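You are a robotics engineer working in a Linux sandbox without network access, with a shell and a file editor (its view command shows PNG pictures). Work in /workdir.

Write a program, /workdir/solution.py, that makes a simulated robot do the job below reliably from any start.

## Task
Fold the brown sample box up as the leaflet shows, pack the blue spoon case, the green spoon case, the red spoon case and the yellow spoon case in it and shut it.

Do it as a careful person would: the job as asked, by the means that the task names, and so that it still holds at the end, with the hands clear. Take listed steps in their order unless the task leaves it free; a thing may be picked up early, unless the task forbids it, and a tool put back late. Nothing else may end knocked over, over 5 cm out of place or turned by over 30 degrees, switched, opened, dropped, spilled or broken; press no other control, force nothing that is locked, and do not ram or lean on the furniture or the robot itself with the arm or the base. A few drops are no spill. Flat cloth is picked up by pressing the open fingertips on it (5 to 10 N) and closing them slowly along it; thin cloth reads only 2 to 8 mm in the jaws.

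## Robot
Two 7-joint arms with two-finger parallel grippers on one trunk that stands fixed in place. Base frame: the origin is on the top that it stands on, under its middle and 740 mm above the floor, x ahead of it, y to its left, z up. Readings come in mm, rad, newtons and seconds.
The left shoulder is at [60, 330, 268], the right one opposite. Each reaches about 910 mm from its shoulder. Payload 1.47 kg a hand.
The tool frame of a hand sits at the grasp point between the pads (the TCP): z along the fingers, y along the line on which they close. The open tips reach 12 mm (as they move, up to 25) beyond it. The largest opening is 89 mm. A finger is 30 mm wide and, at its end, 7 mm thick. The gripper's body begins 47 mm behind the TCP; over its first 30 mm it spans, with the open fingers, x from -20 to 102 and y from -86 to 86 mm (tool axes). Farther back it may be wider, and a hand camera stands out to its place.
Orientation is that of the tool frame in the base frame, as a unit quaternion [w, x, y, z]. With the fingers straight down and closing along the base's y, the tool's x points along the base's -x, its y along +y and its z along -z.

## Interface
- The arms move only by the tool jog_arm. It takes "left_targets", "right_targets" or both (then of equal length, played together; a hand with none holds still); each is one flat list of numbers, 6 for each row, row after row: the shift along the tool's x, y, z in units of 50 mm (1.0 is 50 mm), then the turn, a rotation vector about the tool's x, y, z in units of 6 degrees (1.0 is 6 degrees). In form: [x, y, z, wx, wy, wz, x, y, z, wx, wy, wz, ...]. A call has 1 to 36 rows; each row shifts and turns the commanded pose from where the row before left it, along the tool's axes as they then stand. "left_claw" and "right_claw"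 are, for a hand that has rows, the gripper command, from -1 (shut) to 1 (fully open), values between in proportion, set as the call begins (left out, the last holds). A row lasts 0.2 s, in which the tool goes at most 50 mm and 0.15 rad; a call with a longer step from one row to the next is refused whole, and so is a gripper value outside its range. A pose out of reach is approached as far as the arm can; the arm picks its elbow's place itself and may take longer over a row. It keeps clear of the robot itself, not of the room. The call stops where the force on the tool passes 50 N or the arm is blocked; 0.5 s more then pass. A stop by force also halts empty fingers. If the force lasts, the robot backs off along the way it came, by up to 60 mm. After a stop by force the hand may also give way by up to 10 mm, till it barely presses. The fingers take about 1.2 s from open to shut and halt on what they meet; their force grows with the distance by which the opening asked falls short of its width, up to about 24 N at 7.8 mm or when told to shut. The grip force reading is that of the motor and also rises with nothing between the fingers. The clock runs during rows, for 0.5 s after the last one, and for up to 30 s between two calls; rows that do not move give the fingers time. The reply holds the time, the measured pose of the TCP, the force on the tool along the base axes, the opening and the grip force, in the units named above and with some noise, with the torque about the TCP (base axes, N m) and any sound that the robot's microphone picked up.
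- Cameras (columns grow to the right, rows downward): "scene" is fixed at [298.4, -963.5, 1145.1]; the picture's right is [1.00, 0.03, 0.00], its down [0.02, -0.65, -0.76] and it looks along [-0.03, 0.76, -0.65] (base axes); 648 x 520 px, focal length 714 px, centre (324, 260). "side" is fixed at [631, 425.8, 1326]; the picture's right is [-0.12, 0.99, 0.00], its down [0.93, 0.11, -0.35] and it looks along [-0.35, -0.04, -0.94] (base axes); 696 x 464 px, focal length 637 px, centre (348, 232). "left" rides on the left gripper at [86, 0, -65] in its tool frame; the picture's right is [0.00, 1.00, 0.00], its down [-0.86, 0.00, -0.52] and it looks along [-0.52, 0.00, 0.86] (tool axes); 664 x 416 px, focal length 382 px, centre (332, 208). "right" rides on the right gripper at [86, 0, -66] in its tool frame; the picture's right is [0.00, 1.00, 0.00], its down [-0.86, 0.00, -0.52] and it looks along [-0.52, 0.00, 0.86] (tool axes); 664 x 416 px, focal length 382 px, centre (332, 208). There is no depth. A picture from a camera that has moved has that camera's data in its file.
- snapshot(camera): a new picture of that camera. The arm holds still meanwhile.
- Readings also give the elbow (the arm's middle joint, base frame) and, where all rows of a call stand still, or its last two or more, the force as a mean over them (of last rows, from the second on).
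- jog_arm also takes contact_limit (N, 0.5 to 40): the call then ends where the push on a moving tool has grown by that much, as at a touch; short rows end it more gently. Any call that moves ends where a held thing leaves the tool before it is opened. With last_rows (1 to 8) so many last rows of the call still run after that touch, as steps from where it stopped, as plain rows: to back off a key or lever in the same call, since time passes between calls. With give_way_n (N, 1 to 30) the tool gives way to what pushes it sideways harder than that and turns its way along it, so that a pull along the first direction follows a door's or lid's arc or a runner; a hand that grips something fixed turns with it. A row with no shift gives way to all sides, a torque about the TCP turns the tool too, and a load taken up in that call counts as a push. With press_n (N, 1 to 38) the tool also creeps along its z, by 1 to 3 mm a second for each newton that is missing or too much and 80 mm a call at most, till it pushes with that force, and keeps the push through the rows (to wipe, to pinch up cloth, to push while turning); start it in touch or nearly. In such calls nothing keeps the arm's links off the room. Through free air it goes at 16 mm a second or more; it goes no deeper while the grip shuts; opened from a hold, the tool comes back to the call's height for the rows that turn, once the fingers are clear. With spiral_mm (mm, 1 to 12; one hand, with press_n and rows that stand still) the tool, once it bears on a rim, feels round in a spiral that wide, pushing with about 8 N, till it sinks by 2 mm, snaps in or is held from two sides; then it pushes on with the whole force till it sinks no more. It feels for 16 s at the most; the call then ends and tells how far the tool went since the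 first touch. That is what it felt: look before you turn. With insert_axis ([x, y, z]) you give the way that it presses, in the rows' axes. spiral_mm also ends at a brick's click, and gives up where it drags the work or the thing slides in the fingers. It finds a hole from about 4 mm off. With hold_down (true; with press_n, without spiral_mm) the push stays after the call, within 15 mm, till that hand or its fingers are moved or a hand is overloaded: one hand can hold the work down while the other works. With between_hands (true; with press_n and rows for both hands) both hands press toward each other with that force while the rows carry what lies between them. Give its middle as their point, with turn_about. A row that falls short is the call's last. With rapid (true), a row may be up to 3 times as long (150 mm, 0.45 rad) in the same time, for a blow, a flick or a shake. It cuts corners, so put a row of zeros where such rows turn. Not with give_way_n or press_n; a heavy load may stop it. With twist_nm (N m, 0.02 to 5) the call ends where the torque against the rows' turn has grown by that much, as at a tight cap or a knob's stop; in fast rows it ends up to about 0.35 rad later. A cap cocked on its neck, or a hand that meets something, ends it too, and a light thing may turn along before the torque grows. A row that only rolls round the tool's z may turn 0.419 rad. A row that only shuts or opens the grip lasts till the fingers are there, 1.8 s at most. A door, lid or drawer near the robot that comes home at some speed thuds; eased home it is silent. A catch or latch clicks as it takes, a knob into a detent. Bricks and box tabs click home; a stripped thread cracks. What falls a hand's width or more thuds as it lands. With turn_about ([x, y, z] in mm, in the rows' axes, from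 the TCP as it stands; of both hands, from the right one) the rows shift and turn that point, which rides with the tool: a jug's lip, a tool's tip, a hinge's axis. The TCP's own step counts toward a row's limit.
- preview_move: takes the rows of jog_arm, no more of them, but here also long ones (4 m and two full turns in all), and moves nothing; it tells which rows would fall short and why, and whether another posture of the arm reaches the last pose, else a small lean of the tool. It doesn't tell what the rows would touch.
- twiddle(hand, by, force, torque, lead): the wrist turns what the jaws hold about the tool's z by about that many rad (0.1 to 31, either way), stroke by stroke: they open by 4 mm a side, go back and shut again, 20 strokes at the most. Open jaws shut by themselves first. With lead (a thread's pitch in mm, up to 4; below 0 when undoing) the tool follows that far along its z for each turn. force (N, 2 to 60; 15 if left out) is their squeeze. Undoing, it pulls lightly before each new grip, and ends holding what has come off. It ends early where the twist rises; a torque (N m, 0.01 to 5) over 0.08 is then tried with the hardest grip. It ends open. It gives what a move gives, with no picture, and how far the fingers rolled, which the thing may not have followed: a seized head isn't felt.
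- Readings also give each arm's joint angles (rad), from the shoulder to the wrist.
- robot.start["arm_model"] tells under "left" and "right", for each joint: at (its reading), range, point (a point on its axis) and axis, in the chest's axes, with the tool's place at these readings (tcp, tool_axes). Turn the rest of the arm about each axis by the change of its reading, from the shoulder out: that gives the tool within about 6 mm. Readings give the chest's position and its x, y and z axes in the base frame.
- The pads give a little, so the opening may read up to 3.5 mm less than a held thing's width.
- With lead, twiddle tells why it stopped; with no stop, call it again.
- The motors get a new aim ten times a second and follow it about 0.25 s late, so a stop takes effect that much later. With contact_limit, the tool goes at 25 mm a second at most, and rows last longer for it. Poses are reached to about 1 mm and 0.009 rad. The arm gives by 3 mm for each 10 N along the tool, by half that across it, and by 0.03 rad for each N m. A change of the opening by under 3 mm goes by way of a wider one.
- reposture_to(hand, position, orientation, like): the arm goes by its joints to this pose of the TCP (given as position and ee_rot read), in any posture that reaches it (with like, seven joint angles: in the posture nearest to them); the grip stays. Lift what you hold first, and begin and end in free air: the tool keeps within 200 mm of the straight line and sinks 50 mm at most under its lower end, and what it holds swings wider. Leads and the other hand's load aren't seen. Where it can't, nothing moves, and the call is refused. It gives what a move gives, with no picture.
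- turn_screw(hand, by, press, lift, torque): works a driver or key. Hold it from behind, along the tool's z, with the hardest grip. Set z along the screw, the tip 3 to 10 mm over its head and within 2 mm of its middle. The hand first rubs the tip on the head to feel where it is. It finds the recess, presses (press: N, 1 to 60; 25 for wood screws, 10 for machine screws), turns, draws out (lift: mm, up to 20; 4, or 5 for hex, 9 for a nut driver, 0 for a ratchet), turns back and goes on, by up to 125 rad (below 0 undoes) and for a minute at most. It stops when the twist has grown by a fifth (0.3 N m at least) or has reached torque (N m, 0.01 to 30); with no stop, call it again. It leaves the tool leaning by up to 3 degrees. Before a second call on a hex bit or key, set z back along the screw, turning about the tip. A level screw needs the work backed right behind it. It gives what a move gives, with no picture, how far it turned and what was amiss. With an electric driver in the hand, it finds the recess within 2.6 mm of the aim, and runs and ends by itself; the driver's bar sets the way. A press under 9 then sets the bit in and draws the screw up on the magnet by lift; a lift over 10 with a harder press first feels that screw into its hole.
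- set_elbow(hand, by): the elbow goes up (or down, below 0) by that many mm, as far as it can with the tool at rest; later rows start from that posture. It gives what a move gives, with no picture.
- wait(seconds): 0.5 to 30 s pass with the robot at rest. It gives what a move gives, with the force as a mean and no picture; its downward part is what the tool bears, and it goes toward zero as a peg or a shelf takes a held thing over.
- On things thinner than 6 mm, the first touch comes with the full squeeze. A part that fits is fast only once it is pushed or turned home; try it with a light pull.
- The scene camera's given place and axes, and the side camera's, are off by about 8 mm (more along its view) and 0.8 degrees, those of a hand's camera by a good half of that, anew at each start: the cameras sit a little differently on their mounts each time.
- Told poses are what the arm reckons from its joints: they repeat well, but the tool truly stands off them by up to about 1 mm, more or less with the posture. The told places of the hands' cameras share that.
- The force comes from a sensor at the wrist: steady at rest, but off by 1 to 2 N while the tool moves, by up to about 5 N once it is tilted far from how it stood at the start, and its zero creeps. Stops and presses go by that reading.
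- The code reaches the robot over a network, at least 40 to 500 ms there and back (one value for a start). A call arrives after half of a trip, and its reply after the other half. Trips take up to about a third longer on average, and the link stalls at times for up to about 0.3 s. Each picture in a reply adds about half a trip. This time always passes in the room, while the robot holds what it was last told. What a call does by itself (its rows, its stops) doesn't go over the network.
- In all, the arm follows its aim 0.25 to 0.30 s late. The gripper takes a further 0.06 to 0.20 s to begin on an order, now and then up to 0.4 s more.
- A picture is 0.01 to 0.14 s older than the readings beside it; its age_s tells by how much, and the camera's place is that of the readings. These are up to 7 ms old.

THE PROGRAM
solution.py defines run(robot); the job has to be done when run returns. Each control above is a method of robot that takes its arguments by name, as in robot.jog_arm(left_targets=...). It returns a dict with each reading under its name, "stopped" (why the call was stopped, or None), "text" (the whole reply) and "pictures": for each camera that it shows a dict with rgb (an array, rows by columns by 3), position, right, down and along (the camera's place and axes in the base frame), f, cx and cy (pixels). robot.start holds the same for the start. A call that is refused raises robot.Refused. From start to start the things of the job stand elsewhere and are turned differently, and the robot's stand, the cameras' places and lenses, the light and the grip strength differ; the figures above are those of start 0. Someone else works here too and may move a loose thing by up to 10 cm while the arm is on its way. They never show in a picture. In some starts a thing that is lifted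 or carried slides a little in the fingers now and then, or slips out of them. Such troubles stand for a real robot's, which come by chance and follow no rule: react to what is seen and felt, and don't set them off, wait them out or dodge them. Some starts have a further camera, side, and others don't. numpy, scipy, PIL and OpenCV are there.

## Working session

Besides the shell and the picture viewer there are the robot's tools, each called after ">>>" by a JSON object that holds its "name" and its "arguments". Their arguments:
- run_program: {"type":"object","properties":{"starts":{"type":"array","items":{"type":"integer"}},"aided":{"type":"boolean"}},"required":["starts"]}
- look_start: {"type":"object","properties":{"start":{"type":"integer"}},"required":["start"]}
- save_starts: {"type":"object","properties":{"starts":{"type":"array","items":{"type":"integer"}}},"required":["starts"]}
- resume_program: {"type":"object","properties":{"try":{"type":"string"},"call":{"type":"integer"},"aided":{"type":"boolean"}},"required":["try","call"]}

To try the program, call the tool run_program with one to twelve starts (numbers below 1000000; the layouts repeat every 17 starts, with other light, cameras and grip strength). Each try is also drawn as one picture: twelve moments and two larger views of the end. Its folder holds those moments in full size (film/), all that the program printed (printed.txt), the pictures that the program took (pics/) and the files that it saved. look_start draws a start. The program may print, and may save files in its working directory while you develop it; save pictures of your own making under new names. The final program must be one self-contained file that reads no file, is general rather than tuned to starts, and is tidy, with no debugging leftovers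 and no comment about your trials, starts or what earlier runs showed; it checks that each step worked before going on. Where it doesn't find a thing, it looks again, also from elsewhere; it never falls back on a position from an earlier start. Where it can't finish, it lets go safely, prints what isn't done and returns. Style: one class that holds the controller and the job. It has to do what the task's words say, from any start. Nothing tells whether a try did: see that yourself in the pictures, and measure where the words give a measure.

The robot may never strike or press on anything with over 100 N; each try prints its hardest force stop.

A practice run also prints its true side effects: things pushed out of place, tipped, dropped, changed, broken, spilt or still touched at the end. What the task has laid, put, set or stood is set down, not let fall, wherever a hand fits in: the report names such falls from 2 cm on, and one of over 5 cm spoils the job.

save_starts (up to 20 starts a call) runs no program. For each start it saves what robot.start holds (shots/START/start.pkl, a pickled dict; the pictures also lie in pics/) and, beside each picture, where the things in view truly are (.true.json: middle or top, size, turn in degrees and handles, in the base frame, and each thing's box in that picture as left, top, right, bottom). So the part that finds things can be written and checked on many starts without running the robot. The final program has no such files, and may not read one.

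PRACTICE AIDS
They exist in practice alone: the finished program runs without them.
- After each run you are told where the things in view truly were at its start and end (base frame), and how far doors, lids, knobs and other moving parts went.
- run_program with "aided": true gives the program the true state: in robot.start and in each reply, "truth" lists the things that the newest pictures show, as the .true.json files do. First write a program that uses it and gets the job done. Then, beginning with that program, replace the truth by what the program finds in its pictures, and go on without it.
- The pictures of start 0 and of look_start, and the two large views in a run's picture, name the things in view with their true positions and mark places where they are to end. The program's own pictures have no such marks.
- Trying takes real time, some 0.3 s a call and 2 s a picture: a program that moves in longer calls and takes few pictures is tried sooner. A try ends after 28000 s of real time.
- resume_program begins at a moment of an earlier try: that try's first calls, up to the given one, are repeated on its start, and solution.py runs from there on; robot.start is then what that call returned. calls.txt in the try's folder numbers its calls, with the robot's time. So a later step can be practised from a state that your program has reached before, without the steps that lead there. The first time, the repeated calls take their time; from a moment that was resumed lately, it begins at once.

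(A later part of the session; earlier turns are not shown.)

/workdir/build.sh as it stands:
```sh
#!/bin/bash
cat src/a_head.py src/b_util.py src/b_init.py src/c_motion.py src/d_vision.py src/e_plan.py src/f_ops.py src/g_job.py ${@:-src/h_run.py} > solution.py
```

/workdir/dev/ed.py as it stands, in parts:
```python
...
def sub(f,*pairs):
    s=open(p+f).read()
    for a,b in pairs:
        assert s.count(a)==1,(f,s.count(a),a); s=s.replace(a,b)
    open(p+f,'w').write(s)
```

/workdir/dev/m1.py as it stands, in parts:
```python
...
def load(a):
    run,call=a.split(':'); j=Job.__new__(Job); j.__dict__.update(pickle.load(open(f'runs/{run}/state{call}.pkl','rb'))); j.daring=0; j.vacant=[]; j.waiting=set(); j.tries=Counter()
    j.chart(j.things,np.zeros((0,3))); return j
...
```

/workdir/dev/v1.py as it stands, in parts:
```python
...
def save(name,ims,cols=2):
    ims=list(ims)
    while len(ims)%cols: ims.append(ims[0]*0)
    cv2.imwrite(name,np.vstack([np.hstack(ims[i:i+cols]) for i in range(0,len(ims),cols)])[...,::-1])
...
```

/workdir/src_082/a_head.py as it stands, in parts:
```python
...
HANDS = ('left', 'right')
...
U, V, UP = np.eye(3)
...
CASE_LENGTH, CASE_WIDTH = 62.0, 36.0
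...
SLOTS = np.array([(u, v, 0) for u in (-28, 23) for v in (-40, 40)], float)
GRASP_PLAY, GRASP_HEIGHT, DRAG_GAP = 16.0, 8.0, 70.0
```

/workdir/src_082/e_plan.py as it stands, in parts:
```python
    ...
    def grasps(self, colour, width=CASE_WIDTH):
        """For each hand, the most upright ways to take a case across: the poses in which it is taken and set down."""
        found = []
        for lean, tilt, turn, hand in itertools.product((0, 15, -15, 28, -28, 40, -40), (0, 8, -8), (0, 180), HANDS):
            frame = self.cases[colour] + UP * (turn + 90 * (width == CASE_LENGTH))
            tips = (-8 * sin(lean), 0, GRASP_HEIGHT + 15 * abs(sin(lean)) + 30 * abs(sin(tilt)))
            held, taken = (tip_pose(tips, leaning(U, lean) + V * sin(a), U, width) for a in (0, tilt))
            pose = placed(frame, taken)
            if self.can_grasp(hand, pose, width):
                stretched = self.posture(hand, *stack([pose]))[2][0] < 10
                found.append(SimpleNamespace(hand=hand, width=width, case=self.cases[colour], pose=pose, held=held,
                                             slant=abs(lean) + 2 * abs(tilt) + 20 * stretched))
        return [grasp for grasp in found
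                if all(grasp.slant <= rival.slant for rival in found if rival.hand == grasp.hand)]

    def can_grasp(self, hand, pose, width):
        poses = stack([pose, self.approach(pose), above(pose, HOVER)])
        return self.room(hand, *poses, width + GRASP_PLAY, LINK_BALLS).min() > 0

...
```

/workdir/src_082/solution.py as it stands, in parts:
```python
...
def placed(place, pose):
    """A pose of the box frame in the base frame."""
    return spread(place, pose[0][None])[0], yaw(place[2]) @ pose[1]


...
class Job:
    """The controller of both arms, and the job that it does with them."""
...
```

```bash
cd /workdir && export OMP_NUM_THREADS=1 && python - <<'EOF'
exec(open('dev/ed.py').read())
sub('e_plan.py',("""        for lean, tilt, turn, hand in itertools.product((0, 15, -15, 28, -28, 40, -40), (0, 8, -8), (0, 180), HANDS):
""","""        for lean, tilt, turn, hand in itertools.product(GRASP_LEANS, (0, 8, -8), (0, 180), HANDS):
"""))
sub('a_head.py',("""GRASP_PLAY, GRASP_HEIGHT, DRAG_GAP = 16.0, 8.0, 70.0
""","""GRASP_PLAY, GRASP_HEIGHT, DRAG_GAP = 16.0, 8.0, 70.0
GRASP_LEANS = (0, 15, -15, 28, -28, 34, -34, 40, -40)
"""))
EOF
./build.sh; cat > dev/r12.py <<'EOF'
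from r1 import *
import solution as S
for f,c in (('sv/re_226.pkl','yellow'),('sv/re_081_start208.pkl','red')):
  j=Job.__new__(Job); j.__dict__.update(pickle.load(open(f,'rb'))); base=dict(j.cases)
  for L in ((0,15,-15,28,-28,40,-40),(0,15,-15,28,-28,34,-34,40,-40)):
    S.GRASP_LEANS=L; rng=np.random.default_rng(0); out=[]
    for k in range(10):
        j.cases=dict(base); j.cases[c]=base[c]+rng.normal(0,1,3)*(2.5,2.5,3)*(k>0)
        if j.grasps(c): out.append('direct'); continue
        ok=[(s,g) for s in base if s!=c for g in j.grasps(c,CASE_LENGTH) for t in (90,-90) if j.can_grasp(g.hand,placed(base[s]+UP*t,g.held),CASE_LENGTH)]
        out.append('%s%d'%(ok[0][0][0],ok[0][1].slant) if ok else 'NONE')
    print(c,len(L),out,flush=True)
EOF
timeout 60 python dev/r12.py
```

```text
yellow 7 ['NONE', 'NONE', 'b44', 'NONE', 'NONE', 'NONE', 'b44', 'b44', 'b44', 'NONE']
yellow 9 ['b34', 'b34', 'b34', 'b34', 'b34', 'b34', 'b34', 'b34', 'b34', 'b34']
red 7 ['b28', 'b28', 'b28', 'b28', 'b44', 'b28', 'b28', 'b28', 'b28', 'b28']
red 9 ['b28', 'b28', 'b28', 'b28', 'b34', 'b28', 'b28', 'b28', 'b28', 'b28']
```

```bash
cd /workdir && mkdir -p src_083 && cp src/*.py solution.py src_083/ && diff src_082/solution.py solution.py; md5sum solution.py
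```

```text
95a96
> GRASP_LEANS = (0, 15, -15, 28, -28, 34, -34, 40, -40)
1056c1057
<         for lean, tilt, turn, hand in itertools.product((0, 15, -15, 28, -28, 40, -40), (0, 8, -8), (0, 180), HANDS):
---
>         for lean, tilt, turn, hand in itertools.product(GRASP_LEANS, (0, 8, -8), (0, 180), HANDS):
a897d6f5006b4ce9607a7ecfde707ef6  solution.py
```

>>> {"name": "run_program", "arguments": {"starts": [238,239,240,241,242,243,244,245,246,247], "aided": false}}

```text
start 238: the program ran to its end; ended at 1041 s after 605 calls; force stops 0; side effects: none; picture: runs/083_start238/film.png
truly, at the start (base frame, mm): brown sample box middle [269.0, 130.0, 2.0], turned 102.0 degrees; blue spoon case middle [264.0, 371.0, 14.0], turned 82.0 degrees; brown sample box inside top [267.0, 130.0, 3.0], turned 102.0 degrees; green spoon case middle [282.0, 467.0, 14.0], turned 77.0 degrees; red spoon case middle [191.0, 384.0, 14.0], turned 75.0 degrees; yellow spoon case middle [209.0, 481.0, 14.0], turned 81.0 degrees; blue t-shirt middle [19.0, 701.0, 22.0], its own corners (two of the hem, then the upper outer ends) [[-140.0, 810.0, 40.0], [129.0, 801.0, 34.0], [176.0, 678.0, 20.0], [-119.0, 655.0, 36.0]], the middle of its top edge [54.0, 576.0, 44.0], 23% lying open; brown sample box left front ear middle [384.0, 38.0, 2.0], turned to -0.0 degrees (shut 90.0, open 0.0); laundry basket middle [15.0, 700.0, 25.0], turned 90.0 degrees; brown sample box inner wall middle [409.0, 161.0, 2.0], turned to -0.0 degrees (shut 90.0, open 0.0); brown sample box wall top middle [383.0, 156.0, 2.0], turned to -0.0 degrees (shut 90.0, open 0.0); brown sample box front wall middle [357.0, 150.0, 2.0], turned to -0.0 degrees (shut 90.0, open 0.0); brown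 sample box left side middle [293.0, 18.0, 2.0], turned to 0.0 degrees (shut 90.0, open 0.0); brown sample box left back ear middle [206.0, -1.0, 2.0], turned to 0.0 degrees (shut 90.0, open 0.0); brown sample box right front ear middle [334.0, 263.0, 2.0], turned to -0.0 degrees (shut 90.0, open 0.0); brown sample box back wall middle [180.0, 111.0, 2.0], turned to -0.0 degrees (shut 90.0, open 0.0)
truly, at the end (base frame, mm): brown sample box middle [304.0, 44.0, 2.0], turned -177.0 degrees; blue spoon case middle [269.0, 4.0, 13.0], turned 4.0 degrees; brown sample box inside top [305.0, 42.0, 3.0], turned -177.0 degrees; green spoon case middle [265.0, 66.0, 13.0], turned 4.0 degrees; red spoon case middle [348.0, 14.0, 13.0], turned -176.0 degrees; yellow spoon case middle [342.0, 70.0, 13.0], turned -176.0 degrees; brown sample box wall top middle [301.0, 107.0, 49.0], turned to 87.3 degrees (shut 90.0, open 0.0); brown sample box front wall middle [300.0, 110.0, 25.0], turned to 89.4 degrees (shut 90.0, open 0.0); brown sample box inner wall middle [301.0, 103.0, 26.0], turned to 91.8 degrees (shut 90.0, open 0.0); brown sample box lid flap middle [301.0, 99.0, 26.0], turned to 85.7 degrees (shut 90.0, open 0.0); brown sample box right front ear middle [238.0, 103.0, 25.0], turned to 89.6 degrees (shut 90.0, open 0.0); brown sample box left front ear middle [363.0, 111.0, 25.0], turned to 89.6 degrees (shut 90.0, open 0.0); brown sample box lid middle [305.0, 36.0, 47.0], turned to 93.9 degrees (shut 90.0, open 0.0); brown sample box right lid wing middle [218.0, 34.0, 29.0], turned to 91.8 degrees (shut 90.0, open 0.0); brown sample box left lid wing middle [391.0, 44.0, 29.0], turned to 91.5 degrees (shut 90.0, open 0.0); brown sample box right side middle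 [213.0, 38.0, 25.0], turned to 89.4 degrees (shut 90.0, open 0.0)
truly, parts that move: brown sample box left front ear turns from 90 (shut) to 0 (open) degrees: -0 at the start, -48 to 150.8 on the way, 89.6 at the end; brown sample box inner wall turns from 90 (shut) to 0 (open) degrees: -0 at the start, -5.1 to 109.4 on the way, 91.8 at the end; brown sample box wall top turns from 90 (shut) to 0 (open) degrees: -0 at the start, -0 to 98.6 on the way, 87.3 at the end; brown sample box front wall turns from 90 (shut) to 0 (open) degrees: -0 at the start, -0.1 to 90.6 on the way, 89.4 at the end; brown sample box left side turns from 90 (shut) to 0 (open) degrees: 0 at the start, 0 to 153.1 on the way, 89.1 at the end; brown sample box left back ear turns from 90 (shut) to 0 (open) degrees: 0 at the start, -48 to 153.6 on the way, 89.5 at the end; brown sample box right front ear turns from 90 (shut) to 0 (open) degrees: -0 at the start, -50.6 to 150.2 on the way, 89.6 at the end; brown sample box back wall turns from 90 (shut) to 0 (open) degrees: -0 at the start, -0.4 to 90.6 on the way, 87.4 at the end
The box is folded, packed and shut.

start 239: the program ran to its end; ended at 207 s after 109 calls; force stops 0; side effects: none; picture: runs/083_start239/film.png
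truly, at the start (base frame, mm): brown sample box middle [200.0, 258.0, 2.0], turned 99.0 degrees; blue spoon case middle [324.0, 514.0, 14.0], turned 88.0 degrees; brown sample box inside top [198.0, 258.0, 3.0], turned 99.0 degrees; green spoon case middle [334.0, 611.0, 14.0], turned 83.0 degrees; red spoon case middle [251.0, 521.0, 14.0], turned 81.0 degrees; yellow spoon case middle [260.0, 618.0, 14.0], turned 87.0 degrees; blue t-shirt middle [19.0, 751.0, 22.0], its own corners (two of the hem, then the upper outer ends) [[-140.0, 860.0, 40.0], [130.0, 851.0, 34.0], [176.0, 728.0, 20.0], [-119.0, 705.0, 36.0]], the middle of its top edge [54.0, 626.0, 44.0], 23% lying open; laundry basket middle [15.0, 750.0, 25.0], turned 90.0 degrees; brown sample box left front ear middle [310.0, 160.0, 2.0], turned to -0.0 degrees (shut 90.0, open 0.0); brown sample box left side middle [219.0, 145.0, 2.0], turned to 0.0 degrees (shut 90.0, open 0.0); brown sample box inner wall middle [342.0, 282.0, 2.0], turned to 0.0 degrees (shut 90.0, open 0.0); brown sample box wall top middle [316.0, 277.0, 2.0], turned to -0.0 degrees (shut 90.0, open 0.0); brown sample box front wall middle [289.0, 273.0, 2.0], turned to -0.0 degrees (shut 90.0, open 0.0); steel tray middle [292.0, 566.0, 6.0], turned 85.0 degrees; brown sample box left back ear middle [130.0, 130.0, 2.0], turned to 0.0 degrees (shut 90.0, open 0.0)
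truly, at the end (base frame, mm): brown sample box middle [200.0, 258.0, 2.0], turned 99.0 degrees; blue spoon case middle [324.0, 514.0, 14.0], turned 88.0 degrees; brown sample box inside top [198.0, 258.0, 3.0], turned 99.0 degrees; green spoon case middle [334.0, 611.0, 14.0], turned 83.0 degrees; red spoon case middle [251.0, 521.0, 14.0], turned 81.0 degrees; yellow spoon case middle [260.0, 618.0, 14.0], turned 87.0 degrees; brown sample box left side middle [219.0, 145.0, 2.0], turned to 0.0 degrees (shut 90.0, open 0.0); brown sample box left back ear middle [130.0, 130.0, 2.0], turned to 0.0 degrees (shut 90.0, open 0.0); brown sample box inner wall middle [342.0, 282.0, 2.0], turned to 0.0 degrees (shut 90.0, open 0.0); brown sample box left front ear middle [310.0, 160.0, 2.0], turned to -0.0 degrees (shut 90.0, open 0.0); brown sample box wall top middle [316.0, 277.0, 2.0], turned to -0.0 degrees (shut 90.0, open 0.0); brown sample box front wall middle [289.0, 273.0, 2.0], turned to -0.0 degrees (shut 90.0, open 0.0); brown sample box right front ear middle [272.0, 387.0, 2.0], turned to -0.0 degrees (shut 90.0, open 0.0); brown sample box back wall middle [111.0, 243.0, 2.0], turned to -0.0 degrees (shut 90.0, open 0.0); brown sample box left lid wing middle [42.0, 126.0, 2.0], turned to 0.0 degrees (shut 90.0, open 0.0); brown sample box lid middle [27.0, 229.0, 2.0], turned to -0.0 degrees (shut 90.0, open 0.0)
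truly, parts that move: brown sample box left front ear turns from 90 (shut) to 0 (open) degrees: -0 at the start, -0 to -0 on the way, -0 at the end; brown sample box left side turns from 90 (shut) to 0 (open) degrees: 0 at the start, 0 to 0 on the way, 0 at the end; brown sample box inner wall turns from 90 (shut) to 0 (open) degrees: 0 at the start, 0 to 0 on the way, 0 at the end; brown sample box wall top turns from 90 (shut) to 0 (open) degrees: -0 at the start, -0 to -0 on the way, -0 at the end; brown sample box front wall turns from 90 (shut) to 0 (open) degrees: -0 at the start, -0 to -0 on the way, -0 at the end; brown sample box left back ear turns from 90 (shut) to 0 (open) degrees: 0 at the start, 0 to 0 on the way, 0 at the end; brown sample box right side turns from 90 (shut) to 0 (open) degrees: 0 at the start, 0 to 0 on the way, 0 at the end; brown sample box right back ear turns from 90 (shut) to 0 (open) degrees: 0 at the start, 0 to 0 on the way, 0 at the end
Trying the flap again: there is no place for the box where the flap can be reached.
Trying the flap again: there is no place for the box where the flap can be reached.
Trying the flap again: there is no place for the box where the flap can be reached.
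Trying the flap again: there is no place for the box where the flap can be reached.
Trying the flap again: there is no place for the box where the flap can be reached.
Trying the flap again: there is no place for the box where the flap can be reached.
Trying the flap again: there is no place for the box where the flap can be reached.
Trying the flap again: there is no place for the box where the flap can be reached.
Not done: left side, right side, left front ear, left back ear, right front ear, right back ear, front wall, left wing, right wing, flap, blue, green, red, yellow, back wall, lid (there is no place for the box where the flap can be reached).

start 240: the program ran to its end; ended at 1140 s after 655 calls; force stops 2, the hardest at 50 N; side effects: none; picture: runs/083_start240/film.png
truly, at the start (base frame, mm): brown sample box middle [252.0, -396.0, 2.0], turned -25.0 degrees; blue spoon case middle [480.0, -476.0, 14.0], turned -114.0 degrees; brown sample box inside top [252.0, -395.0, 3.0], turned -25.0 degrees; green spoon case middle [435.0, -563.0, 14.0], turned -119.0 degrees; red spoon case middle [546.0, -510.0, 14.0], turned -121.0 degrees; yellow spoon case middle [501.0, -597.0, 14.0], turned -115.0 degrees; box leaflet middle [589.0, -83.0, 133.0], turned -46.0 degrees; brown sample box lid flap middle [359.0, -164.0, 2.0], turned to 0.0 degrees (shut 90.0, open 0.0); brown sample box right front ear middle [317.0, -529.0, 2.0], turned to -0.0 degrees (shut 90.0, open 0.0); brown sample box right side middle [356.0, -445.0, 2.0], turned to 0.0 degrees (shut 90.0, open 0.0); steel tray middle [490.0, -537.0, 6.0], turned -117.0 degrees; brown sample box right back ear middle [394.0, -363.0, 2.0], turned to 0.0 degrees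 (shut 90.0, open 0.0); brown sample box front wall middle [214.0, -478.0, 2.0], turned to -0.0 degrees (shut 90.0, open 0.0); brown sample box lid middle [325.0, -237.0, 2.0], turned to -0.0 degrees (shut 90.0, open 0.0); brown sample box wall top middle [203.0, -503.0, 2.0], turned to -0.0 degrees (shut 90.0, open 0.0); brown sample box right lid wing middle [421.0, -279.0, 2.0], turned to 0.0 degrees (shut 90.0, open 0.0)
truly, at the end (base frame, mm): brown sample box middle [301.0, -192.0, 2.0], turned -126.0 degrees; blue spoon case middle [352.0, -177.0, 13.0], turned -125.0 degrees; brown sample box inside top [302.0, -193.0, 3.0], turned -126.0 degrees; green spoon case middle [305.0, -242.0, 13.0], turned -126.0 degrees; red spoon case middle [260.0, -209.0, 13.0], turned -126.0 degrees; yellow spoon case middle [306.0, -146.0, 13.0], turned -125.0 degrees; brown sample box wall top middle [249.0, -155.0, 49.0], turned to 87.1 degrees (shut 90.0, open 0.0); brown sample box lid middle [307.0, -196.0, 48.0], turned to 93.4 degrees (shut 90.0, open 0.0); brown sample box back wall middle [356.0, -231.0, 25.0], turned to 87.4 degrees (shut 90.0, open 0.0); brown sample box lid flap middle [256.0, -160.0, 28.0], turned to 86.2 degrees (shut 90.0, open 0.0); brown sample box front wall middle [247.0, -153.0, 25.0], turned to 89.4 degrees (shut 90.0, open 0.0); brown sample box inner wall middle [252.0, -157.0, 26.0], turned to 92.0 degrees (shut 90.0, open 0.0); brown sample box left back ear middle [391.0, -176.0, 25.0], turned to 89.5 degrees (shut 90.0, open 0.0); brown sample box left front ear middle [286.0, -104.0, 25.0], turned to 89.6 degrees (shut 90.0, open 0.0); brown sample box right front ear middle [213.0, -206.0, 25.0], turned to 89.6 degrees (shut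 90.0, open 0.0); brown sample box left lid wing middle [355.0, -123.0, 30.0], turned to 89.5 degrees (shut 90.0, open 0.0)
truly, parts that move: brown sample box lid flap turns from 90 (shut) to 0 (open) degrees: 0 at the start, 0 to 143.9 on the way, 86.2 at the end; brown sample box right front ear turns from 90 (shut) to 0 (open) degrees: -0 at the start, -46 to 151.5 on the way, 89.6 at the end; brown sample box right side turns from 90 (shut) to 0 (open) degrees: 0 at the start, 0 to 152.4 on the way, 89.3 at the end; brown sample box right back ear turns from 90 (shut) to 0 (open) degrees: 0 at the start, -46 to 155.1 on the way, 89.4 at the end; brown sample box front wall turns from 90 (shut) to 0 (open) degrees: -0 at the start, -0 to 91 on the way, 89.4 at the end; brown sample box lid turns from 90 (shut) to 0 (open) degrees: -0 at the start, -0 to 93.4 on the way, 93.4 at the end; brown sample box wall top turns from 90 (shut) to 0 (open) degrees: -0 at the start, -0 to 99.1 on the way, 87.1 at the end; brown sample box right lid wing turns from 90 (shut) to 0 (open) degrees: 0 at the start, 0 to 163.9 on the way, 90.7 at the end
Trying the right back ear again: stopped (left hand): the force on the tool passed its limit at 50 N (the readings are from after the stop); the commanded pose is now the measured one.
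Trying the front wall again: stopped in row 2 (right hand): the force on the tool passed its limit at 50 N (the readings are from after the stop); the commanded pose is now the measured one.
The box is folded, packed and shut.

start 241: the program ran to its end; ended at 1279 s after 651 calls; force stops 0; side effects: none; picture: runs/083_start241/film.png
truly, at the start (base frame, mm): brown sample box middle [166.0, -41.0, 2.0], turned 117.0 degrees; blue spoon case middle [252.0, 225.0, 14.0], turned 89.0 degrees; brown sample box inside top [164.0, -42.0, 3.0], turned 117.0 degrees; green spoon case middle [259.0, 323.0, 14.0], turned 84.0 degrees; red spoon case middle [178.0, 231.0, 14.0], turned 82.0 degrees; yellow spoon case middle [185.0, 329.0, 14.0], turned 88.0 degrees; brown sample box inner wall middle [293.0, 25.0, 2.0], turned to 0.0 degrees (shut 90.0, open 0.0); brown sample box wall top middle [270.0, 13.0, 2.0], turned to -0.0 degrees (shut 90.0, open 0.0); brown sample box front wall middle [246.0, 1.0, 2.0], turned to -0.0 degrees (shut 90.0, open 0.0); brown sample box right front ear middle [195.0, 104.0, 2.0], turned to -0.0 degrees (shut 90.0, open 0.0); brown sample box left front ear middle [301.0, -101.0, 2.0], turned to -0.0 degrees (shut 90.0, open 0.0); steel tray middle [219.0, 277.0, 6.0], turned 86.0 degrees; brown sample box right side middle [113.0, 61.0, 2.0], turned to 0.0 degrees (shut 90.0, open 0.0); brown sample box left side middle [219.0, -143.0, 2.0], turned to 0.0 degrees (shut 90.0, open 0.0)
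truly, at the end (base frame, mm): brown sample box middle [310.0, -344.0, 2.0], turned -9.0 degrees; blue spoon case middle [277.0, -303.0, 13.0], turned 171.0 degrees; brown sample box inside top [310.0, -342.0, 3.0], turned -9.0 degrees; green spoon case middle [264.0, -360.0, 13.0], turned 171.0 degrees; red spoon case middle [355.0, -317.0, 13.0], turned -9.0 degrees; yellow spoon case middle [347.0, -375.0, 13.0], turned -9.0 degrees; brown sample box wall top middle [300.0, -407.0, 49.0], turned to 87.1 degrees (shut 90.0, open 0.0); brown sample box lid middle [311.0, -337.0, 48.0], turned to 92.9 degrees (shut 90.0, open 0.0); brown sample box back wall middle [320.0, -277.0, 25.0], turned to 87.3 degrees (shut 90.0, open 0.0); brown sample box lid flap middle [302.0, -399.0, 29.0], turned to 86.7 degrees (shut 90.0, open 0.0); brown sample box front wall middle [300.0, -410.0, 25.0], turned to 89.4 degrees (shut 90.0, open 0.0); brown sample box inner wall middle [301.0, -403.0, 26.0], turned to 92.0 degrees (shut 90.0, open 0.0); brown sample box right back ear middle [384.0, -291.0, 25.0], turned to 89.4 degrees (shut 90.0, open 0.0); brown sample box left back ear middle [255.0, -271.0, 25.0], turned to 89.5 degrees (shut 90.0, open 0.0); brown sample box right front ear middle [362.0, -416.0, 25.0], turned to 89.6 degrees (shut 90.0, open 0.0); brown sample box left front ear middle [238.0, -397.0, 25.0], turned to 89.6 degrees (shut 90.0, open 0.0)
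truly, parts that move: brown sample box inner wall turns from 90 (shut) to 0 (open) degrees: 0 at the start, -5.6 to 109.1 on the way, 92 at the end; brown sample box wall top turns from 90 (shut) to 0 (open) degrees: -0 at the start, -0 to 98.6 on the way, 87.1 at the end; brown sample box front wall turns from 90 (shut) to 0 (open) degrees: -0 at the start, -0.1 to 90.6 on the way, 89.4 at the end; brown sample box right front ear turns from 90 (shut) to 0 (open) degrees: -0 at the start, -72.5 to 151 on the way, 89.6 at the end; brown sample box left front ear turns from 90 (shut) to 0 (open) degrees: -0 at the start, -25.7 to 149.4 on the way, 89.6 at the end; brown sample box right side turns from 90 (shut) to 0 (open) degrees: 0 at the start, 0 to 159.9 on the way, 89.2 at the end; brown sample box left side turns from 90 (shut) to 0 (open) degrees: 0 at the start, 0 to 146.2 on the way, 89.1 at the end; brown sample box back wall turns from 90 (shut) to 0 (open) degrees: -0 at the start, -0.4 to 90.6 on the way, 87.3 at the end
Trying the green again: the green case is not in the fingers.
The box is folded, packed and shut.

start 242: the program ran to its end; ended at 1109 s after 645 calls; force stops 0; side effects: none; picture: runs/083_start242/film.png
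truly, at the start (base frame, mm): brown sample box middle [153.0, 76.0, 2.0], turned 109.0 degrees; blue spoon case middle [251.0, 322.0, 14.0], turned 89.0 degrees; brown sample box inside top [152.0, 76.0, 3.0], turned 109.0 degrees; green spoon case middle [257.0, 419.0, 14.0], turned 84.0 degrees; red spoon case middle [177.0, 326.0, 14.0], turned 82.0 degrees; yellow spoon case middle [183.0, 424.0, 14.0], turned 88.0 degrees; blue t-shirt middle [-31.0, 651.0, 22.0], its own corners (two of the hem, then the upper outer ends) [[-190.0, 760.0, 40.0], [80.0, 751.0, 34.0], [126.0, 628.0, 20.0], [-169.0, 605.0, 36.0]], the middle of its top edge [4.0, 526.0, 44.0], 23% lying open; laundry basket middle [-35.0, 650.0, 25.0], turned 90.0 degrees; brown sample box left front ear middle [278.0, -2.0, 2.0], turned to -0.0 degrees (shut 90.0, open 0.0); brown sample box inner wall middle [289.0, 123.0, 2.0], turned to 0.0 degrees (shut 90.0, open 0.0); brown sample box wall top middle [264.0, 115.0, 2.0], turned to -0.0 degrees (shut 90.0, open 0.0); brown sample box front wall middle [239.0, 106.0, 2.0], turned to -0.0 degrees (shut 90.0, open 0.0); steel tray middle [217.0, 373.0, 6.0], turned 86.0 degrees; brown sample box left side middle [191.0, -32.0, 2.0], turned to 0.0 degrees (shut 90.0, open 0.0); brown sample box right front ear middle [203.0, 215.0, 2.0], turned to -0.0 degrees (shut 90.0, open 0.0)
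truly, at the end (base frame, mm): brown sample box middle [268.0, -1.0, 2.0], turned -178.0 degrees; blue spoon case middle [228.0, -36.0, 13.0], turned 3.0 degrees; brown sample box inside top [268.0, -3.0, 3.0], turned -178.0 degrees; green spoon case middle [226.0, 21.0, 13.0], turned 3.0 degrees; red spoon case middle [309.0, -39.0, 13.0], turned 4.0 degrees; yellow spoon case middle [305.0, 22.0, 13.0], turned -178.0 degrees; brown sample box wall top middle [265.0, 62.0, 49.0], turned to 87.1 degrees (shut 90.0, open 0.0); brown sample box front wall middle [265.0, 65.0, 25.0], turned to 89.4 degrees (shut 90.0, open 0.0); brown sample box inner wall middle [265.0, 58.0, 26.0], turned to 92.0 degrees (shut 90.0, open 0.0); brown sample box lid flap middle [265.0, 54.0, 27.0], turned to 86.1 degrees (shut 90.0, open 0.0); brown sample box right front ear middle [203.0, 59.0, 25.0], turned to 89.6 degrees (shut 90.0, open 0.0); brown sample box left front ear middle [328.0, 64.0, 25.0], turned to 89.6 degrees (shut 90.0, open 0.0); brown sample box lid middle [268.0, -9.0, 47.0], turned to 93.6 degrees (shut 90.0, open 0.0); brown sample box right lid wing middle [182.0, -10.0, 30.0], turned to 91.9 degrees (shut 90.0, open 0.0); brown sample box left lid wing middle [354.0, -2.0, 30.0], turned to 91.7 degrees (shut 90.0, open 0.0); brown sample box right side middle [176.0, -5.0, 25.0], turned to 89.4 degrees (shut 90.0, open 0.0)
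truly, parts that move: brown sample box left front ear turns from 90 (shut) to 0 (open) degrees: -0 at the start, -68.2 to 153.3 on the way, 89.6 at the end; brown sample box inner wall turns from 90 (shut) to 0 (open) degrees: 0 at the start, -5.6 to 107.8 on the way, 92 at the end; brown sample box wall top turns from 90 (shut) to 0 (open) degrees: -0 at the start, -0 to 98.8 on the way, 87.1 at the end; brown sample box front wall turns from 90 (shut) to 0 (open) degrees: -0 at the start, -0 to 90.6 on the way, 89.4 at the end; brown sample box left side turns from 90 (shut) to 0 (open) degrees: 0 at the start, 0 to 158.9 on the way, 89.1 at the end; brown sample box right front ear turns from 90 (shut) to 0 (open) degrees: -0 at the start, -73.3 to 153.3 on the way, 89.6 at the end; brown sample box right side turns from 90 (shut) to 0 (open) degrees: 0 at the start, 0 to 160.1 on the way, 89.4 at the end; brown sample box left back ear turns from 90 (shut) to 0 (open) degrees: 0 at the start, -68.2 to 154.7 on the way, 89.5 at the end
The box is folded, packed and shut.

start 243: the program ran to its end; ended at 1042 s after 607 calls; force stops 0; side effects: none; picture: runs/083_start243/film.png
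truly, at the start (base frame, mm): brown sample box middle [216.0, -38.0, 2.0], turned 118.0 degrees; blue spoon case middle [265.0, 235.0, 14.0], turned 98.0 degrees; brown sample box inside top [215.0, -39.0, 3.0], turned 118.0 degrees; green spoon case middle [256.0, 333.0, 14.0], turned 93.0 degrees; red spoon case middle [191.0, 228.0, 14.0], turned 91.0 degrees; yellow spoon case middle [182.0, 326.0, 14.0], turned 97.0 degrees; brown sample box inner wall middle [344.0, 29.0, 2.0], turned to 0.0 degrees (shut 90.0, open 0.0); brown sample box wall top middle [320.0, 16.0, 2.0], turned to -0.0 degrees (shut 90.0, open 0.0); brown sample box front wall middle [296.0, 4.0, 2.0], turned to -0.0 degrees (shut 90.0, open 0.0); brown sample box right front ear middle [245.0, 107.0, 2.0], turned to -0.0 degrees (shut 90.0, open 0.0); brown sample box left front ear middle [351.0, -97.0, 2.0], turned to -0.0 degrees (shut 90.0, open 0.0); brown sample box right side middle [163.0, 64.0, 2.0], turned to 0.0 degrees (shut 90.0, open 0.0); brown sample box left side middle [270.0, -140.0, 2.0], turned to 0.0 degrees (shut 90.0, open 0.0); steel tray middle [223.0, 281.0, 6.0], turned 95.0 degrees; brown sample box back wall middle [136.0, -80.0, 2.0], turned to -0.0 degrees (shut 90.0, open 0.0); brown sample box right back ear middle [84.0, 23.0, 2.0], turned to 0.0 degrees (shut 90.0, open 0.0)
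truly, at the end (base frame, mm): brown sample box middle [303.0, 8.0, 2.0], turned -171.0 degrees; blue spoon case middle [275.0, -29.0, 13.0], turned -171.0 degrees; brown sample box inside top [303.0, 6.0, 3.0], turned -171.0 degrees; green spoon case middle [352.0, -12.0, 13.0], turned 8.0 degrees; red spoon case middle [338.0, 37.0, 13.0], turned 8.0 degrees; yellow spoon case middle [267.0, 27.0, 13.0], turned -172.0 degrees; brown sample box wall top middle [293.0, 71.0, 49.0], turned to 88.5 degrees (shut 90.0, open 0.0); brown sample box front wall middle [293.0, 74.0, 25.0], turned to 89.4 degrees (shut 90.0, open 0.0); brown sample box inner wall middle [294.0, 67.0, 26.0], turned to 90.6 degrees (shut 90.0, open 0.0); brown sample box lid flap middle [294.0, 63.0, 27.0], turned to 85.8 degrees (shut 90.0, open 0.0); brown sample box right front ear middle [231.0, 61.0, 25.0], turned to 89.6 degrees (shut 90.0, open 0.0); brown sample box left front ear middle [355.0, 80.0, 25.0], turned to 89.6 degrees (shut 90.0, open 0.0); brown sample box lid middle [304.0, 1.0, 47.0], turned to 93.8 degrees (shut 90.0, open 0.0); brown sample box right lid wing middle [219.0, -10.0, 30.0], turned to 93.3 degrees (shut 90.0, open 0.0); brown sample box left lid wing middle [389.0, 17.0, 30.0], turned to 90.7 degrees (shut 90.0, open 0.0); brown sample box right side middle [212.0, -6.0, 25.0], turned to 89.4 degrees (shut 90.0, open 0.0)
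truly, parts that move: brown sample box inner wall turns from 90 (shut) to 0 (open) degrees: 0 at the start, -5.8 to 109.8 on the way, 90.6 at the end; brown sample box wall top turns from 90 (shut) to 0 (open) degrees: -0 at the start, -0 to 98.5 on the way, 88.5 at the end; brown sample box front wall turns from 90 (shut) to 0 (open) degrees: -0 at the start, -0 to 90.7 on the way, 89.4 at the end; brown sample box right front ear turns from 90 (shut) to 0 (open) degrees: -0 at the start, -72.1 to 151.8 on the way, 89.6 at the end; brown sample box left front ear turns from 90 (shut) to 0 (open) degrees: -0 at the start, -71.7 to 151.7 on the way, 89.6 at the end; brown sample box right side turns from 90 (shut) to 0 (open) degrees: 0 at the start, 0 to 159.7 on the way, 89.4 at the end; brown sample box left side turns from 90 (shut) to 0 (open) degrees: 0 at the start, 0 to 159.7 on the way, 89.4 at the end; brown sample box back wall turns from 90 (shut) to 0 (open) degrees: -0 at the start, -0.2 to 90.6 on the way, 87.4 at the end
The box is folded, packed and shut.

start 244: the program ran to its end; ended at 1033 s after 601 calls; force stops 0; side effects: none; picture: runs/083_start244/film.png
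truly, at the start (base frame, mm): brown sample box middle [214.0, -27.0, 2.0], turned 83.0 degrees; blue spoon case middle [286.0, 330.0, 14.0], turned -159.0 degrees; brown sample box inside top [213.0, -26.0, 3.0], turned 83.0 degrees; green spoon case middle [193.0, 300.0, 14.0], turned -164.0 degrees; red spoon case middle [309.0, 260.0, 14.0], turned -166.0 degrees; yellow spoon case middle [216.0, 230.0, 14.0], turned -160.0 degrees; brown sample box inner wall middle [357.0, -44.0, 2.0], turned to 0.0 degrees (shut 90.0, open 0.0); brown sample box wall top middle [331.0, -41.0, 2.0], turned to -0.0 degrees (shut 90.0, open 0.0); brown sample box right front ear middle [320.0, 76.0, 2.0], turned to -0.0 degrees (shut 90.0, open 0.0); brown sample box front wall middle [304.0, -37.0, 2.0], turned to -0.0 degrees (shut 90.0, open 0.0); brown sample box left front ear middle [292.0, -152.0, 2.0], turned to -0.0 degrees (shut 90.0, open 0.0); brown sample box right side middle [228.0, 88.0, 2.0], turned to 0.0 degrees (shut 90.0, open 0.0); brown sample box left side middle [201.0, -141.0, 2.0], turned to 0.0 degrees (shut 90.0, open 0.0); steel tray middle [251.0, 280.0, 6.0], turned -162.0 degrees
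truly, at the end (base frame, mm): brown sample box middle [308.0, 12.0, 2.0], turned -173.0 degrees; blue spoon case middle [350.0, -13.0, 13.0], turned 7.0 degrees; brown sample box inside top [309.0, 10.0, 3.0], turned -173.0 degrees; green spoon case middle [346.0, 39.0, 13.0], turned 7.0 degrees; red spoon case middle [271.0, -28.0, 13.0], turned 5.0 degrees; yellow spoon case middle [269.0, 30.0, 13.0], turned -174.0 degrees; brown sample box wall top middle [301.0, 75.0, 49.0], turned to 88.2 degrees (shut 90.0, open 0.0); brown sample box lid flap middle [302.0, 67.0, 30.0], turned to 86.9 degrees (shut 90.0, open 0.0); brown sample box front wall middle [301.0, 78.0, 25.0], turned to 89.4 degrees (shut 90.0, open 0.0); brown sample box inner wall middle [302.0, 71.0, 26.0], turned to 90.9 degrees (shut 90.0, open 0.0); brown sample box right front ear middle [239.0, 68.0, 25.0], turned to 89.6 degrees (shut 90.0, open 0.0); brown sample box left front ear middle [363.0, 82.0, 25.0], turned to 89.6 degrees (shut 90.0, open 0.0); brown sample box lid middle [309.0, 5.0, 49.0], turned to 92.6 degrees (shut 90.0, open 0.0); brown sample box right lid wing middle [223.0, -2.0, 31.0], turned to 92.0 degrees (shut 90.0, open 0.0); brown sample box left lid wing middle [395.0, 17.0, 31.0], turned to 90.9 degrees (shut 90.0, open 0.0); brown sample box right side middle [217.0, 1.0, 25.0], turned to 89.2 degrees (shut 90.0, open 0.0)
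truly, parts that move: brown sample box inner wall turns from 90 (shut) to 0 (open) degrees: 0 at the start, -5.7 to 109.2 on the way, 90.9 at the end; brown sample box wall top turns from 90 (shut) to 0 (open) degrees: -0 at the start, -0 to 98.5 on the way, 88.2 at the end; brown sample box right front ear turns from 90 (shut) to 0 (open) degrees: -0 at the start, -70.1 to 152.8 on the way, 89.6 at the end; brown sample box front wall turns from 90 (shut) to 0 (open) degrees: -0 at the start, -0 to 90.6 on the way, 89.4 at the end; brown sample box left front ear turns from 90 (shut) to 0 (open) degrees: -0 at the start, -70.8 to 151.1 on the way, 89.6 at the end; brown sample box right side turns from 90 (shut) to 0 (open) degrees: 0 at the start, 0 to 159.5 on the way, 89.2 at the end; brown sample box left side turns from 90 (shut) to 0 (open) degrees: 0 at the start, 0 to 159.5 on the way, 89.2 at the end; brown sample box right back ear turns from 90 (shut) to 0 (open) degrees: 0 at the start, -70.1 to 155 on the way, 89.4 at the end
The box is folded, packed and shut.

start 245: the program ran to its end; ended at 1081 s after 639 calls; force stops 0; side effects: none; picture: runs/083_start245/film.png
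truly, at the start (base frame, mm): brown sample box middle [180.0, 10.0, 2.0], turned 97.0 degrees; blue spoon case middle [272.0, 220.0, 14.0], turned 90.0 degrees; brown sample box inside top [178.0, 9.0, 3.0], turned 97.0 degrees; green spoon case middle [277.0, 318.0, 14.0], turned 85.0 degrees; red spoon case middle [198.0, 223.0, 14.0], turned 83.0 degrees; yellow spoon case middle [203.0, 321.0, 14.0], turned 89.0 degrees; brown sample box inner wall middle [322.0, 27.0, 2.0], turned to 0.0 degrees (shut 90.0, open 0.0); brown sample box wall top middle [296.0, 24.0, 2.0], turned to -0.0 degrees (shut 90.0, open 0.0); brown sample box front wall middle [269.0, 21.0, 2.0], turned to -0.0 degrees (shut 90.0, open 0.0); brown sample box right front ear middle [257.0, 135.0, 2.0], turned to -0.0 degrees (shut 90.0, open 0.0); brown sample box left front ear middle [286.0, -93.0, 2.0], turned to -0.0 degrees (shut 90.0, open 0.0); brown sample box right side middle [166.0, 124.0, 2.0], turned to 0.0 degrees (shut 90.0, open 0.0); brown sample box left side middle [194.0, -105.0, 2.0], turned to 0.0 degrees (shut 90.0, open 0.0); steel tray middle [238.0, 271.0, 6.0], turned 87.0 degrees; brown sample box back wall middle [90.0, -2.0, 2.0], turned to -0.0 degrees (shut 90.0, open 0.0); brown sample box right back ear middle [77.0, 113.0, 2.0], turned to 0.0 degrees (shut 90.0, open 0.0)
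truly, at the end (base frame, mm): brown sample box middle [310.0, 16.0, 2.0], turned -172.0 degrees; blue spoon case middle [356.0, -4.0, 13.0], turned 9.0 degrees; brown sample box inside top [310.0, 14.0, 3.0], turned -172.0 degrees; green spoon case middle [273.0, -17.0, 13.0], turned -171.0 degrees; red spoon case middle [348.0, 46.0, 13.0], turned 7.0 degrees; yellow spoon case middle [268.0, 33.0, 13.0], turned -171.0 degrees; brown sample box wall top middle [301.0, 79.0, 49.0], turned to 87.0 degrees (shut 90.0, open 0.0); brown sample box front wall middle [300.0, 82.0, 25.0], turned to 89.4 degrees (shut 90.0, open 0.0); brown sample box lid flap middle [302.0, 71.0, 28.0], turned to 86.4 degrees (shut 90.0, open 0.0); brown sample box inner wall middle [301.0, 75.0, 26.0], turned to 92.1 degrees (shut 90.0, open 0.0); brown sample box left front ear middle [363.0, 88.0, 25.0], turned to 89.6 degrees (shut 90.0, open 0.0); brown sample box right front ear middle [239.0, 70.0, 25.0], turned to 89.6 degrees (shut 90.0, open 0.0); brown sample box lid middle [311.0, 9.0, 48.0], turned to 93.3 degrees (shut 90.0, open 0.0); brown sample box right lid wing middle [225.0, -1.0, 30.0], turned to 91.6 degrees (shut 90.0, open 0.0); brown sample box left lid wing middle [397.0, 24.0, 30.0], turned to 90.5 degrees (shut 90.0, open 0.0); brown sample box left side middle [401.0, 29.0, 25.0], turned to 89.3 degrees (shut 90.0, open 0.0)
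truly, parts that move: brown sample box inner wall turns from 90 (shut) to 0 (open) degrees: 0 at the start, -5.9 to 109 on the way, 92.1 at the end; brown sample box wall top turns from 90 (shut) to 0 (open) degrees: -0 at the start, -0 to 98.4 on the way, 87 at the end; brown sample box front wall turns from 90 (shut) to 0 (open) degrees: -0 at the start, -0 to 90.5 on the way, 89.4 at the end; brown sample box right front ear turns from 90 (shut) to 0 (open) degrees: -0 at the start, -71.9 to 151.5 on the way, 89.6 at the end; brown sample box left front ear turns from 90 (shut) to 0 (open) degrees: -0 at the start, -61.1 to 152.4 on the way, 89.6 at the end; brown sample box right side turns from 90 (shut) to 0 (open) degrees: 0 at the start, 0 to 159.7 on the way, 89.1 at the end; brown sample box left side turns from 90 (shut) to 0 (open) degrees: 0 at the start, 0 to 156.8 on the way, 89.3 at the end; brown sample box back wall turns from 90 (shut) to 0 (open) degrees: -0 at the start, -0.3 to 90.6 on the way, 87.4 at the end
Trying the yellow again: the left arm was refused its way: it found no way there; nothing moved.
The box is folded, packed and shut.

start 246: the program ran to its end; ended at 1488 s after 760 calls; force stops 2, the hardest at 50 N; side effects: none; picture: runs/083_start246/film.png
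truly, at the start (base frame, mm): brown sample box middle [64.0, -163.0, 2.0], turned -86.0 degrees; blue spoon case middle [104.0, -537.0, 14.0], turned 0.0 degrees; brown sample box inside top [66.0, -163.0, 3.0], turned -86.0 degrees; green spoon case middle [201.0, -542.0, 14.0], turned -5.0 degrees; red spoon case middle [108.0, -463.0, 14.0], turned -7.0 degrees; yellow spoon case middle [206.0, -469.0, 14.0], turned -1.0 degrees; box leaflet middle [492.0, -116.0, 133.0], turned -74.0 degrees; brown sample box lid flap middle [319.0, -145.0, 2.0], turned to 0.0 degrees (shut 90.0, open 0.0); blue t-shirt middle [281.0, -750.0, 22.0], its own corners (two of the hem, then the upper outer ends) [[441.0, -860.0, 40.0], [171.0, -851.0, 34.0], [124.0, -728.0, 20.0], [419.0, -704.0, 36.0]], the middle of its top edge [247.0, -626.0, 44.0], 23% lying open; brown sample box left lid wing middle [234.0, -46.0, 2.0], turned to 0.0 degrees (shut 90.0, open 0.0); laundry basket middle [285.0, -750.0, 25.0], turned -90.0 degrees; brown sample box lid middle [239.0, -150.0, 2.0], turned to -0.0 degrees (shut 90.0, open 0.0); steel tray middle [155.0, -503.0, 6.0], turned -3.0 degrees; brown sample box left back ear middle [145.0, -42.0, 2.0], turned to 0.0 degrees (shut 90.0, open 0.0); brown sample box right lid wing middle [249.0, -254.0, 2.0], turned to 0.0 degrees (shut 90.0, open 0.0); brown sample box back wall middle [154.0, -157.0, 2.0], turned to -0.0 degrees (shut 90.0, open 0.0)
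truly, at the end (base frame, mm): brown sample box middle [439.0, 238.0, 2.0], turned 118.0 degrees; blue spoon case middle [429.0, 190.0, 13.0], turned 118.0 degrees; brown sample box inside top [438.0, 238.0, 3.0], turned 118.0 degrees; green spoon case middle [399.0, 262.0, 13.0], turned 118.0 degrees; red spoon case middle [444.0, 284.0, 13.0], turned -61.0 degrees; yellow spoon case middle [480.0, 214.0, 13.0], turned 118.0 degrees; brown sample box wall top middle [495.0, 268.0, 49.0], turned to 86.9 degrees (shut 90.0, open 0.0); brown sample box lid middle [433.0, 235.0, 47.0], turned to 93.6 degrees (shut 90.0, open 0.0); brown sample box back wall middle [380.0, 206.0, 25.0], turned to 87.4 degrees (shut 90.0, open 0.0); brown sample box front wall middle [498.0, 270.0, 25.0], turned to 89.4 degrees (shut 90.0, open 0.0); brown sample box lid flap middle [488.0, 264.0, 27.0], turned to 86.0 degrees (shut 90.0, open 0.0); brown sample box inner wall middle [492.0, 267.0, 26.0], turned to 92.2 degrees (shut 90.0, open 0.0); brown sample box right back ear middle [353.0, 266.0, 25.0], turned to 89.4 degrees (shut 90.0, open 0.0); brown sample box left back ear middle [414.0, 151.0, 25.0], turned to 89.5 degrees (shut 90.0, open 0.0); brown sample box right front ear middle [466.0, 323.0, 25.0], turned to 89.6 degrees (shut 90.0, open 0.0); brown sample box right lid wing middle [394.0, 313.0, 30.0], turned to 90.4 degrees (shut 90.0, open 0.0)
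truly, parts that move: brown sample box lid flap turns from 90 (shut) to 0 (open) degrees: 0 at the start, 0 to 144.7 on the way, 86 at the end; brown sample box left lid wing turns from 90 (shut) to 0 (open) degrees: 0 at the start, 0 to 167.8 on the way, 93 at the end; brown sample box lid turns from 90 (shut) to 0 (open) degrees: -0 at the start, -0 to 93.6 on the way, 93.6 at the end; brown sample box left back ear turns from 90 (shut) to 0 (open) degrees: 0 at the start, -38.1 to 155.2 on the way, 89.5 at the end; brown sample box right lid wing turns from 90 (shut) to 0 (open) degrees: 0 at the start, 0 to 162.5 on the way, 90.4 at the end; brown sample box back wall turns from 90 (shut) to 0 (open) degrees: -0 at the start, -0.2 to 90.6 on the way, 87.4 at the end; brown sample box left side turns from 90 (shut) to 0 (open) degrees: 0 at the start, 0 to 150.2 on the way, 89.4 at the end; brown sample box right back ear turns from 90 (shut) to 0 (open) degrees: 0 at the start, -38.6 to 156.7 on the way, 89.4 at the end
Trying the right side again: stopped in row 26 (left hand): the force on the tool passed its limit at 50 N (the readings are from after the stop); the commanded pose is now the measured one.
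Trying the right side again: stopped in row 26 (left hand): the force on the tool passed its limit at 50 N (the readings are from after the stop); the commanded pose is now the measured one.
Trying the blue again: stopped (right hand): the held thing left the tool; the commanded pose is now the measured one.
The box is folded, packed and shut.

start 247: the program ran to its end; ended at 1072 s after 639 calls; force stops 0; side effects: none; picture: runs/083_start247/film.png
truly, at the start (base frame, mm): brown sample box middle [32.0, -169.0, 2.0], turned -89.0 degrees; blue spoon case middle [265.0, -446.0, 14.0], turned 177.0 degrees; brown sample box inside top [33.0, -169.0, 3.0], turned -89.0 degrees; green spoon case middle [167.0, -437.0, 14.0], turned 172.0 degrees; red spoon case middle [257.0, -520.0, 14.0], turned 170.0 degrees; yellow spoon case middle [160.0, -510.0, 14.0], turned 176.0 degrees; box leaflet middle [502.0, -120.0, 133.0], turned -89.0 degrees; brown sample box lid flap middle [287.0, -164.0, 2.0], turned to 0.0 degrees (shut 90.0, open 0.0); blue t-shirt middle [281.0, -751.0, 22.0], its own corners (two of the hem, then the upper outer ends) [[440.0, -860.0, 40.0], [171.0, -851.0, 34.0], [124.0, -728.0, 20.0], [419.0, -705.0, 36.0]], the middle of its top edge [246.0, -626.0, 44.0], 23% lying open; brown sample box left lid wing middle [208.0, -61.0, 2.0], turned to 0.0 degrees (shut 90.0, open 0.0); laundry basket middle [285.0, -750.0, 25.0], turned -90.0 degrees; brown sample box lid middle [207.0, -166.0, 2.0], turned to -0.0 degrees (shut 90.0, open 0.0); steel tray middle [212.0, -478.0, 6.0], turned 174.0 degrees; brown sample box left back ear middle [119.0, -52.0, 2.0], turned to 0.0 degrees (shut 90.0, open 0.0);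 brown sample box right lid wing middle [212.0, -270.0, 2.0], turned to 0.0 degrees (shut 90.0, open 0.0); brown sample box back wall middle [122.0, -167.0, 2.0], turned to -0.0 degrees (shut 90.0, open 0.0)
truly, at the end (base frame, mm): brown sample box middle [269.0, 7.0, 2.0], turned -5.0 degrees; blue spoon case middle [311.0, 36.0, 13.0], turned -5.0 degrees; brown sample box inside top [269.0, 8.0, 3.0], turned -5.0 degrees; yellow spoon case middle [228.0, -13.0, 13.0], turned 175.0 degrees; brown sample box wall top middle [263.0, -57.0, 49.0], turned to 87.5 degrees (shut 90.0, open 0.0); brown sample box lid middle [270.0, 14.0, 48.0], turned to 92.8 degrees (shut 90.0, open 0.0); brown sample box back wall middle [275.0, 74.0, 25.0], turned to 87.3 degrees (shut 90.0, open 0.0); brown sample box lid flap middle [264.0, -48.0, 29.0], turned to 86.8 degrees (shut 90.0, open 0.0); brown sample box front wall middle [263.0, -60.0, 25.0], turned to 89.4 degrees (shut 90.0, open 0.0); brown sample box inner wall middle [264.0, -53.0, 26.0], turned to 91.6 degrees (shut 90.0, open 0.0); brown sample box right back ear middle [340.0, 64.0, 25.0], turned to 89.4 degrees (shut 90.0, open 0.0); brown sample box right front ear middle [326.0, -62.0, 25.0], turned to 89.6 degrees (shut 90.0, open 0.0); brown sample box left front ear middle [201.0, -51.0, 25.0], turned to 89.6 degrees (shut 90.0, open 0.0); brown sample box left lid wing middle [183.0, 19.0, 31.0], turned to 91.0 degrees (shut 90.0, open 0.0); brown sample box right lid wing middle [356.0, 3.0, 31.0], turned to 92.2 degrees (shut 90.0, open 0.0); brown sample box left side middle [178.0, 15.0, 25.0], turned to 89.2 degrees (shut 90.0, open 0.0)
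truly, parts that move: brown sample box lid flap turns from 90 (shut) to 0 (open) degrees: 0 at the start, 0 to 143.4 on the way, 86.8 at the end; brown sample box left lid wing turns from 90 (shut) to 0 (open) degrees: 0 at the start, 0 to 164.5 on the way, 91 at the end; brown sample box lid turns from 90 (shut) to 0 (open) degrees: -0 at the start, -0.1 to 92.8 on the way, 92.8 at the end; brown sample box left back ear turns from 90 (shut) to 0 (open) degrees: 0 at the start, -36.7 to 153.6 on the way, 89.4 at the end; brown sample box right lid wing turns from 90 (shut) to 0 (open) degrees: 0 at the start, 0 to 167.3 on the way, 92.2 at the end; brown sample box back wall turns from 90 (shut) to 0 (open) degrees: -0 at the start, -0.3 to 90.6 on the way, 87.3 at the end; brown sample box left side turns from 90 (shut) to 0 (open) degrees: 0 at the start, 0 to 149.8 on the way, 89.2 at the end; brown sample box right back ear turns from 90 (shut) to 0 (open) degrees: 0 at the start, -42.3 to 155.4 on the way, 89.4 at the end
The box is folded, packed and shut.
```

```bash
cd /workdir; md5sum solution.py; python3 - <<'E'
import glob,os
from PIL import Image, ImageDraw
fs=sorted(glob.glob('runs/083_start247/pics/*.png'))[-24:]
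W,H=332,208
im=Image.new('RGB',(W*4,H*6))
d=ImageDraw.Draw(im)
for i,f in enumerate(fs):
    im.paste(Image.open(f).convert('RGB').resize((W,H)),((i%4)*W,(i//4)*H))
    d.text(((i%4)*W+3,(i//4)*H+3),os.path.basename(f),fill=(255,255,0))
im.save('/tmp/chk247.png')
E
```

```text
a897d6f5006b4ce9607a7ecfde707ef6  solution.py
```

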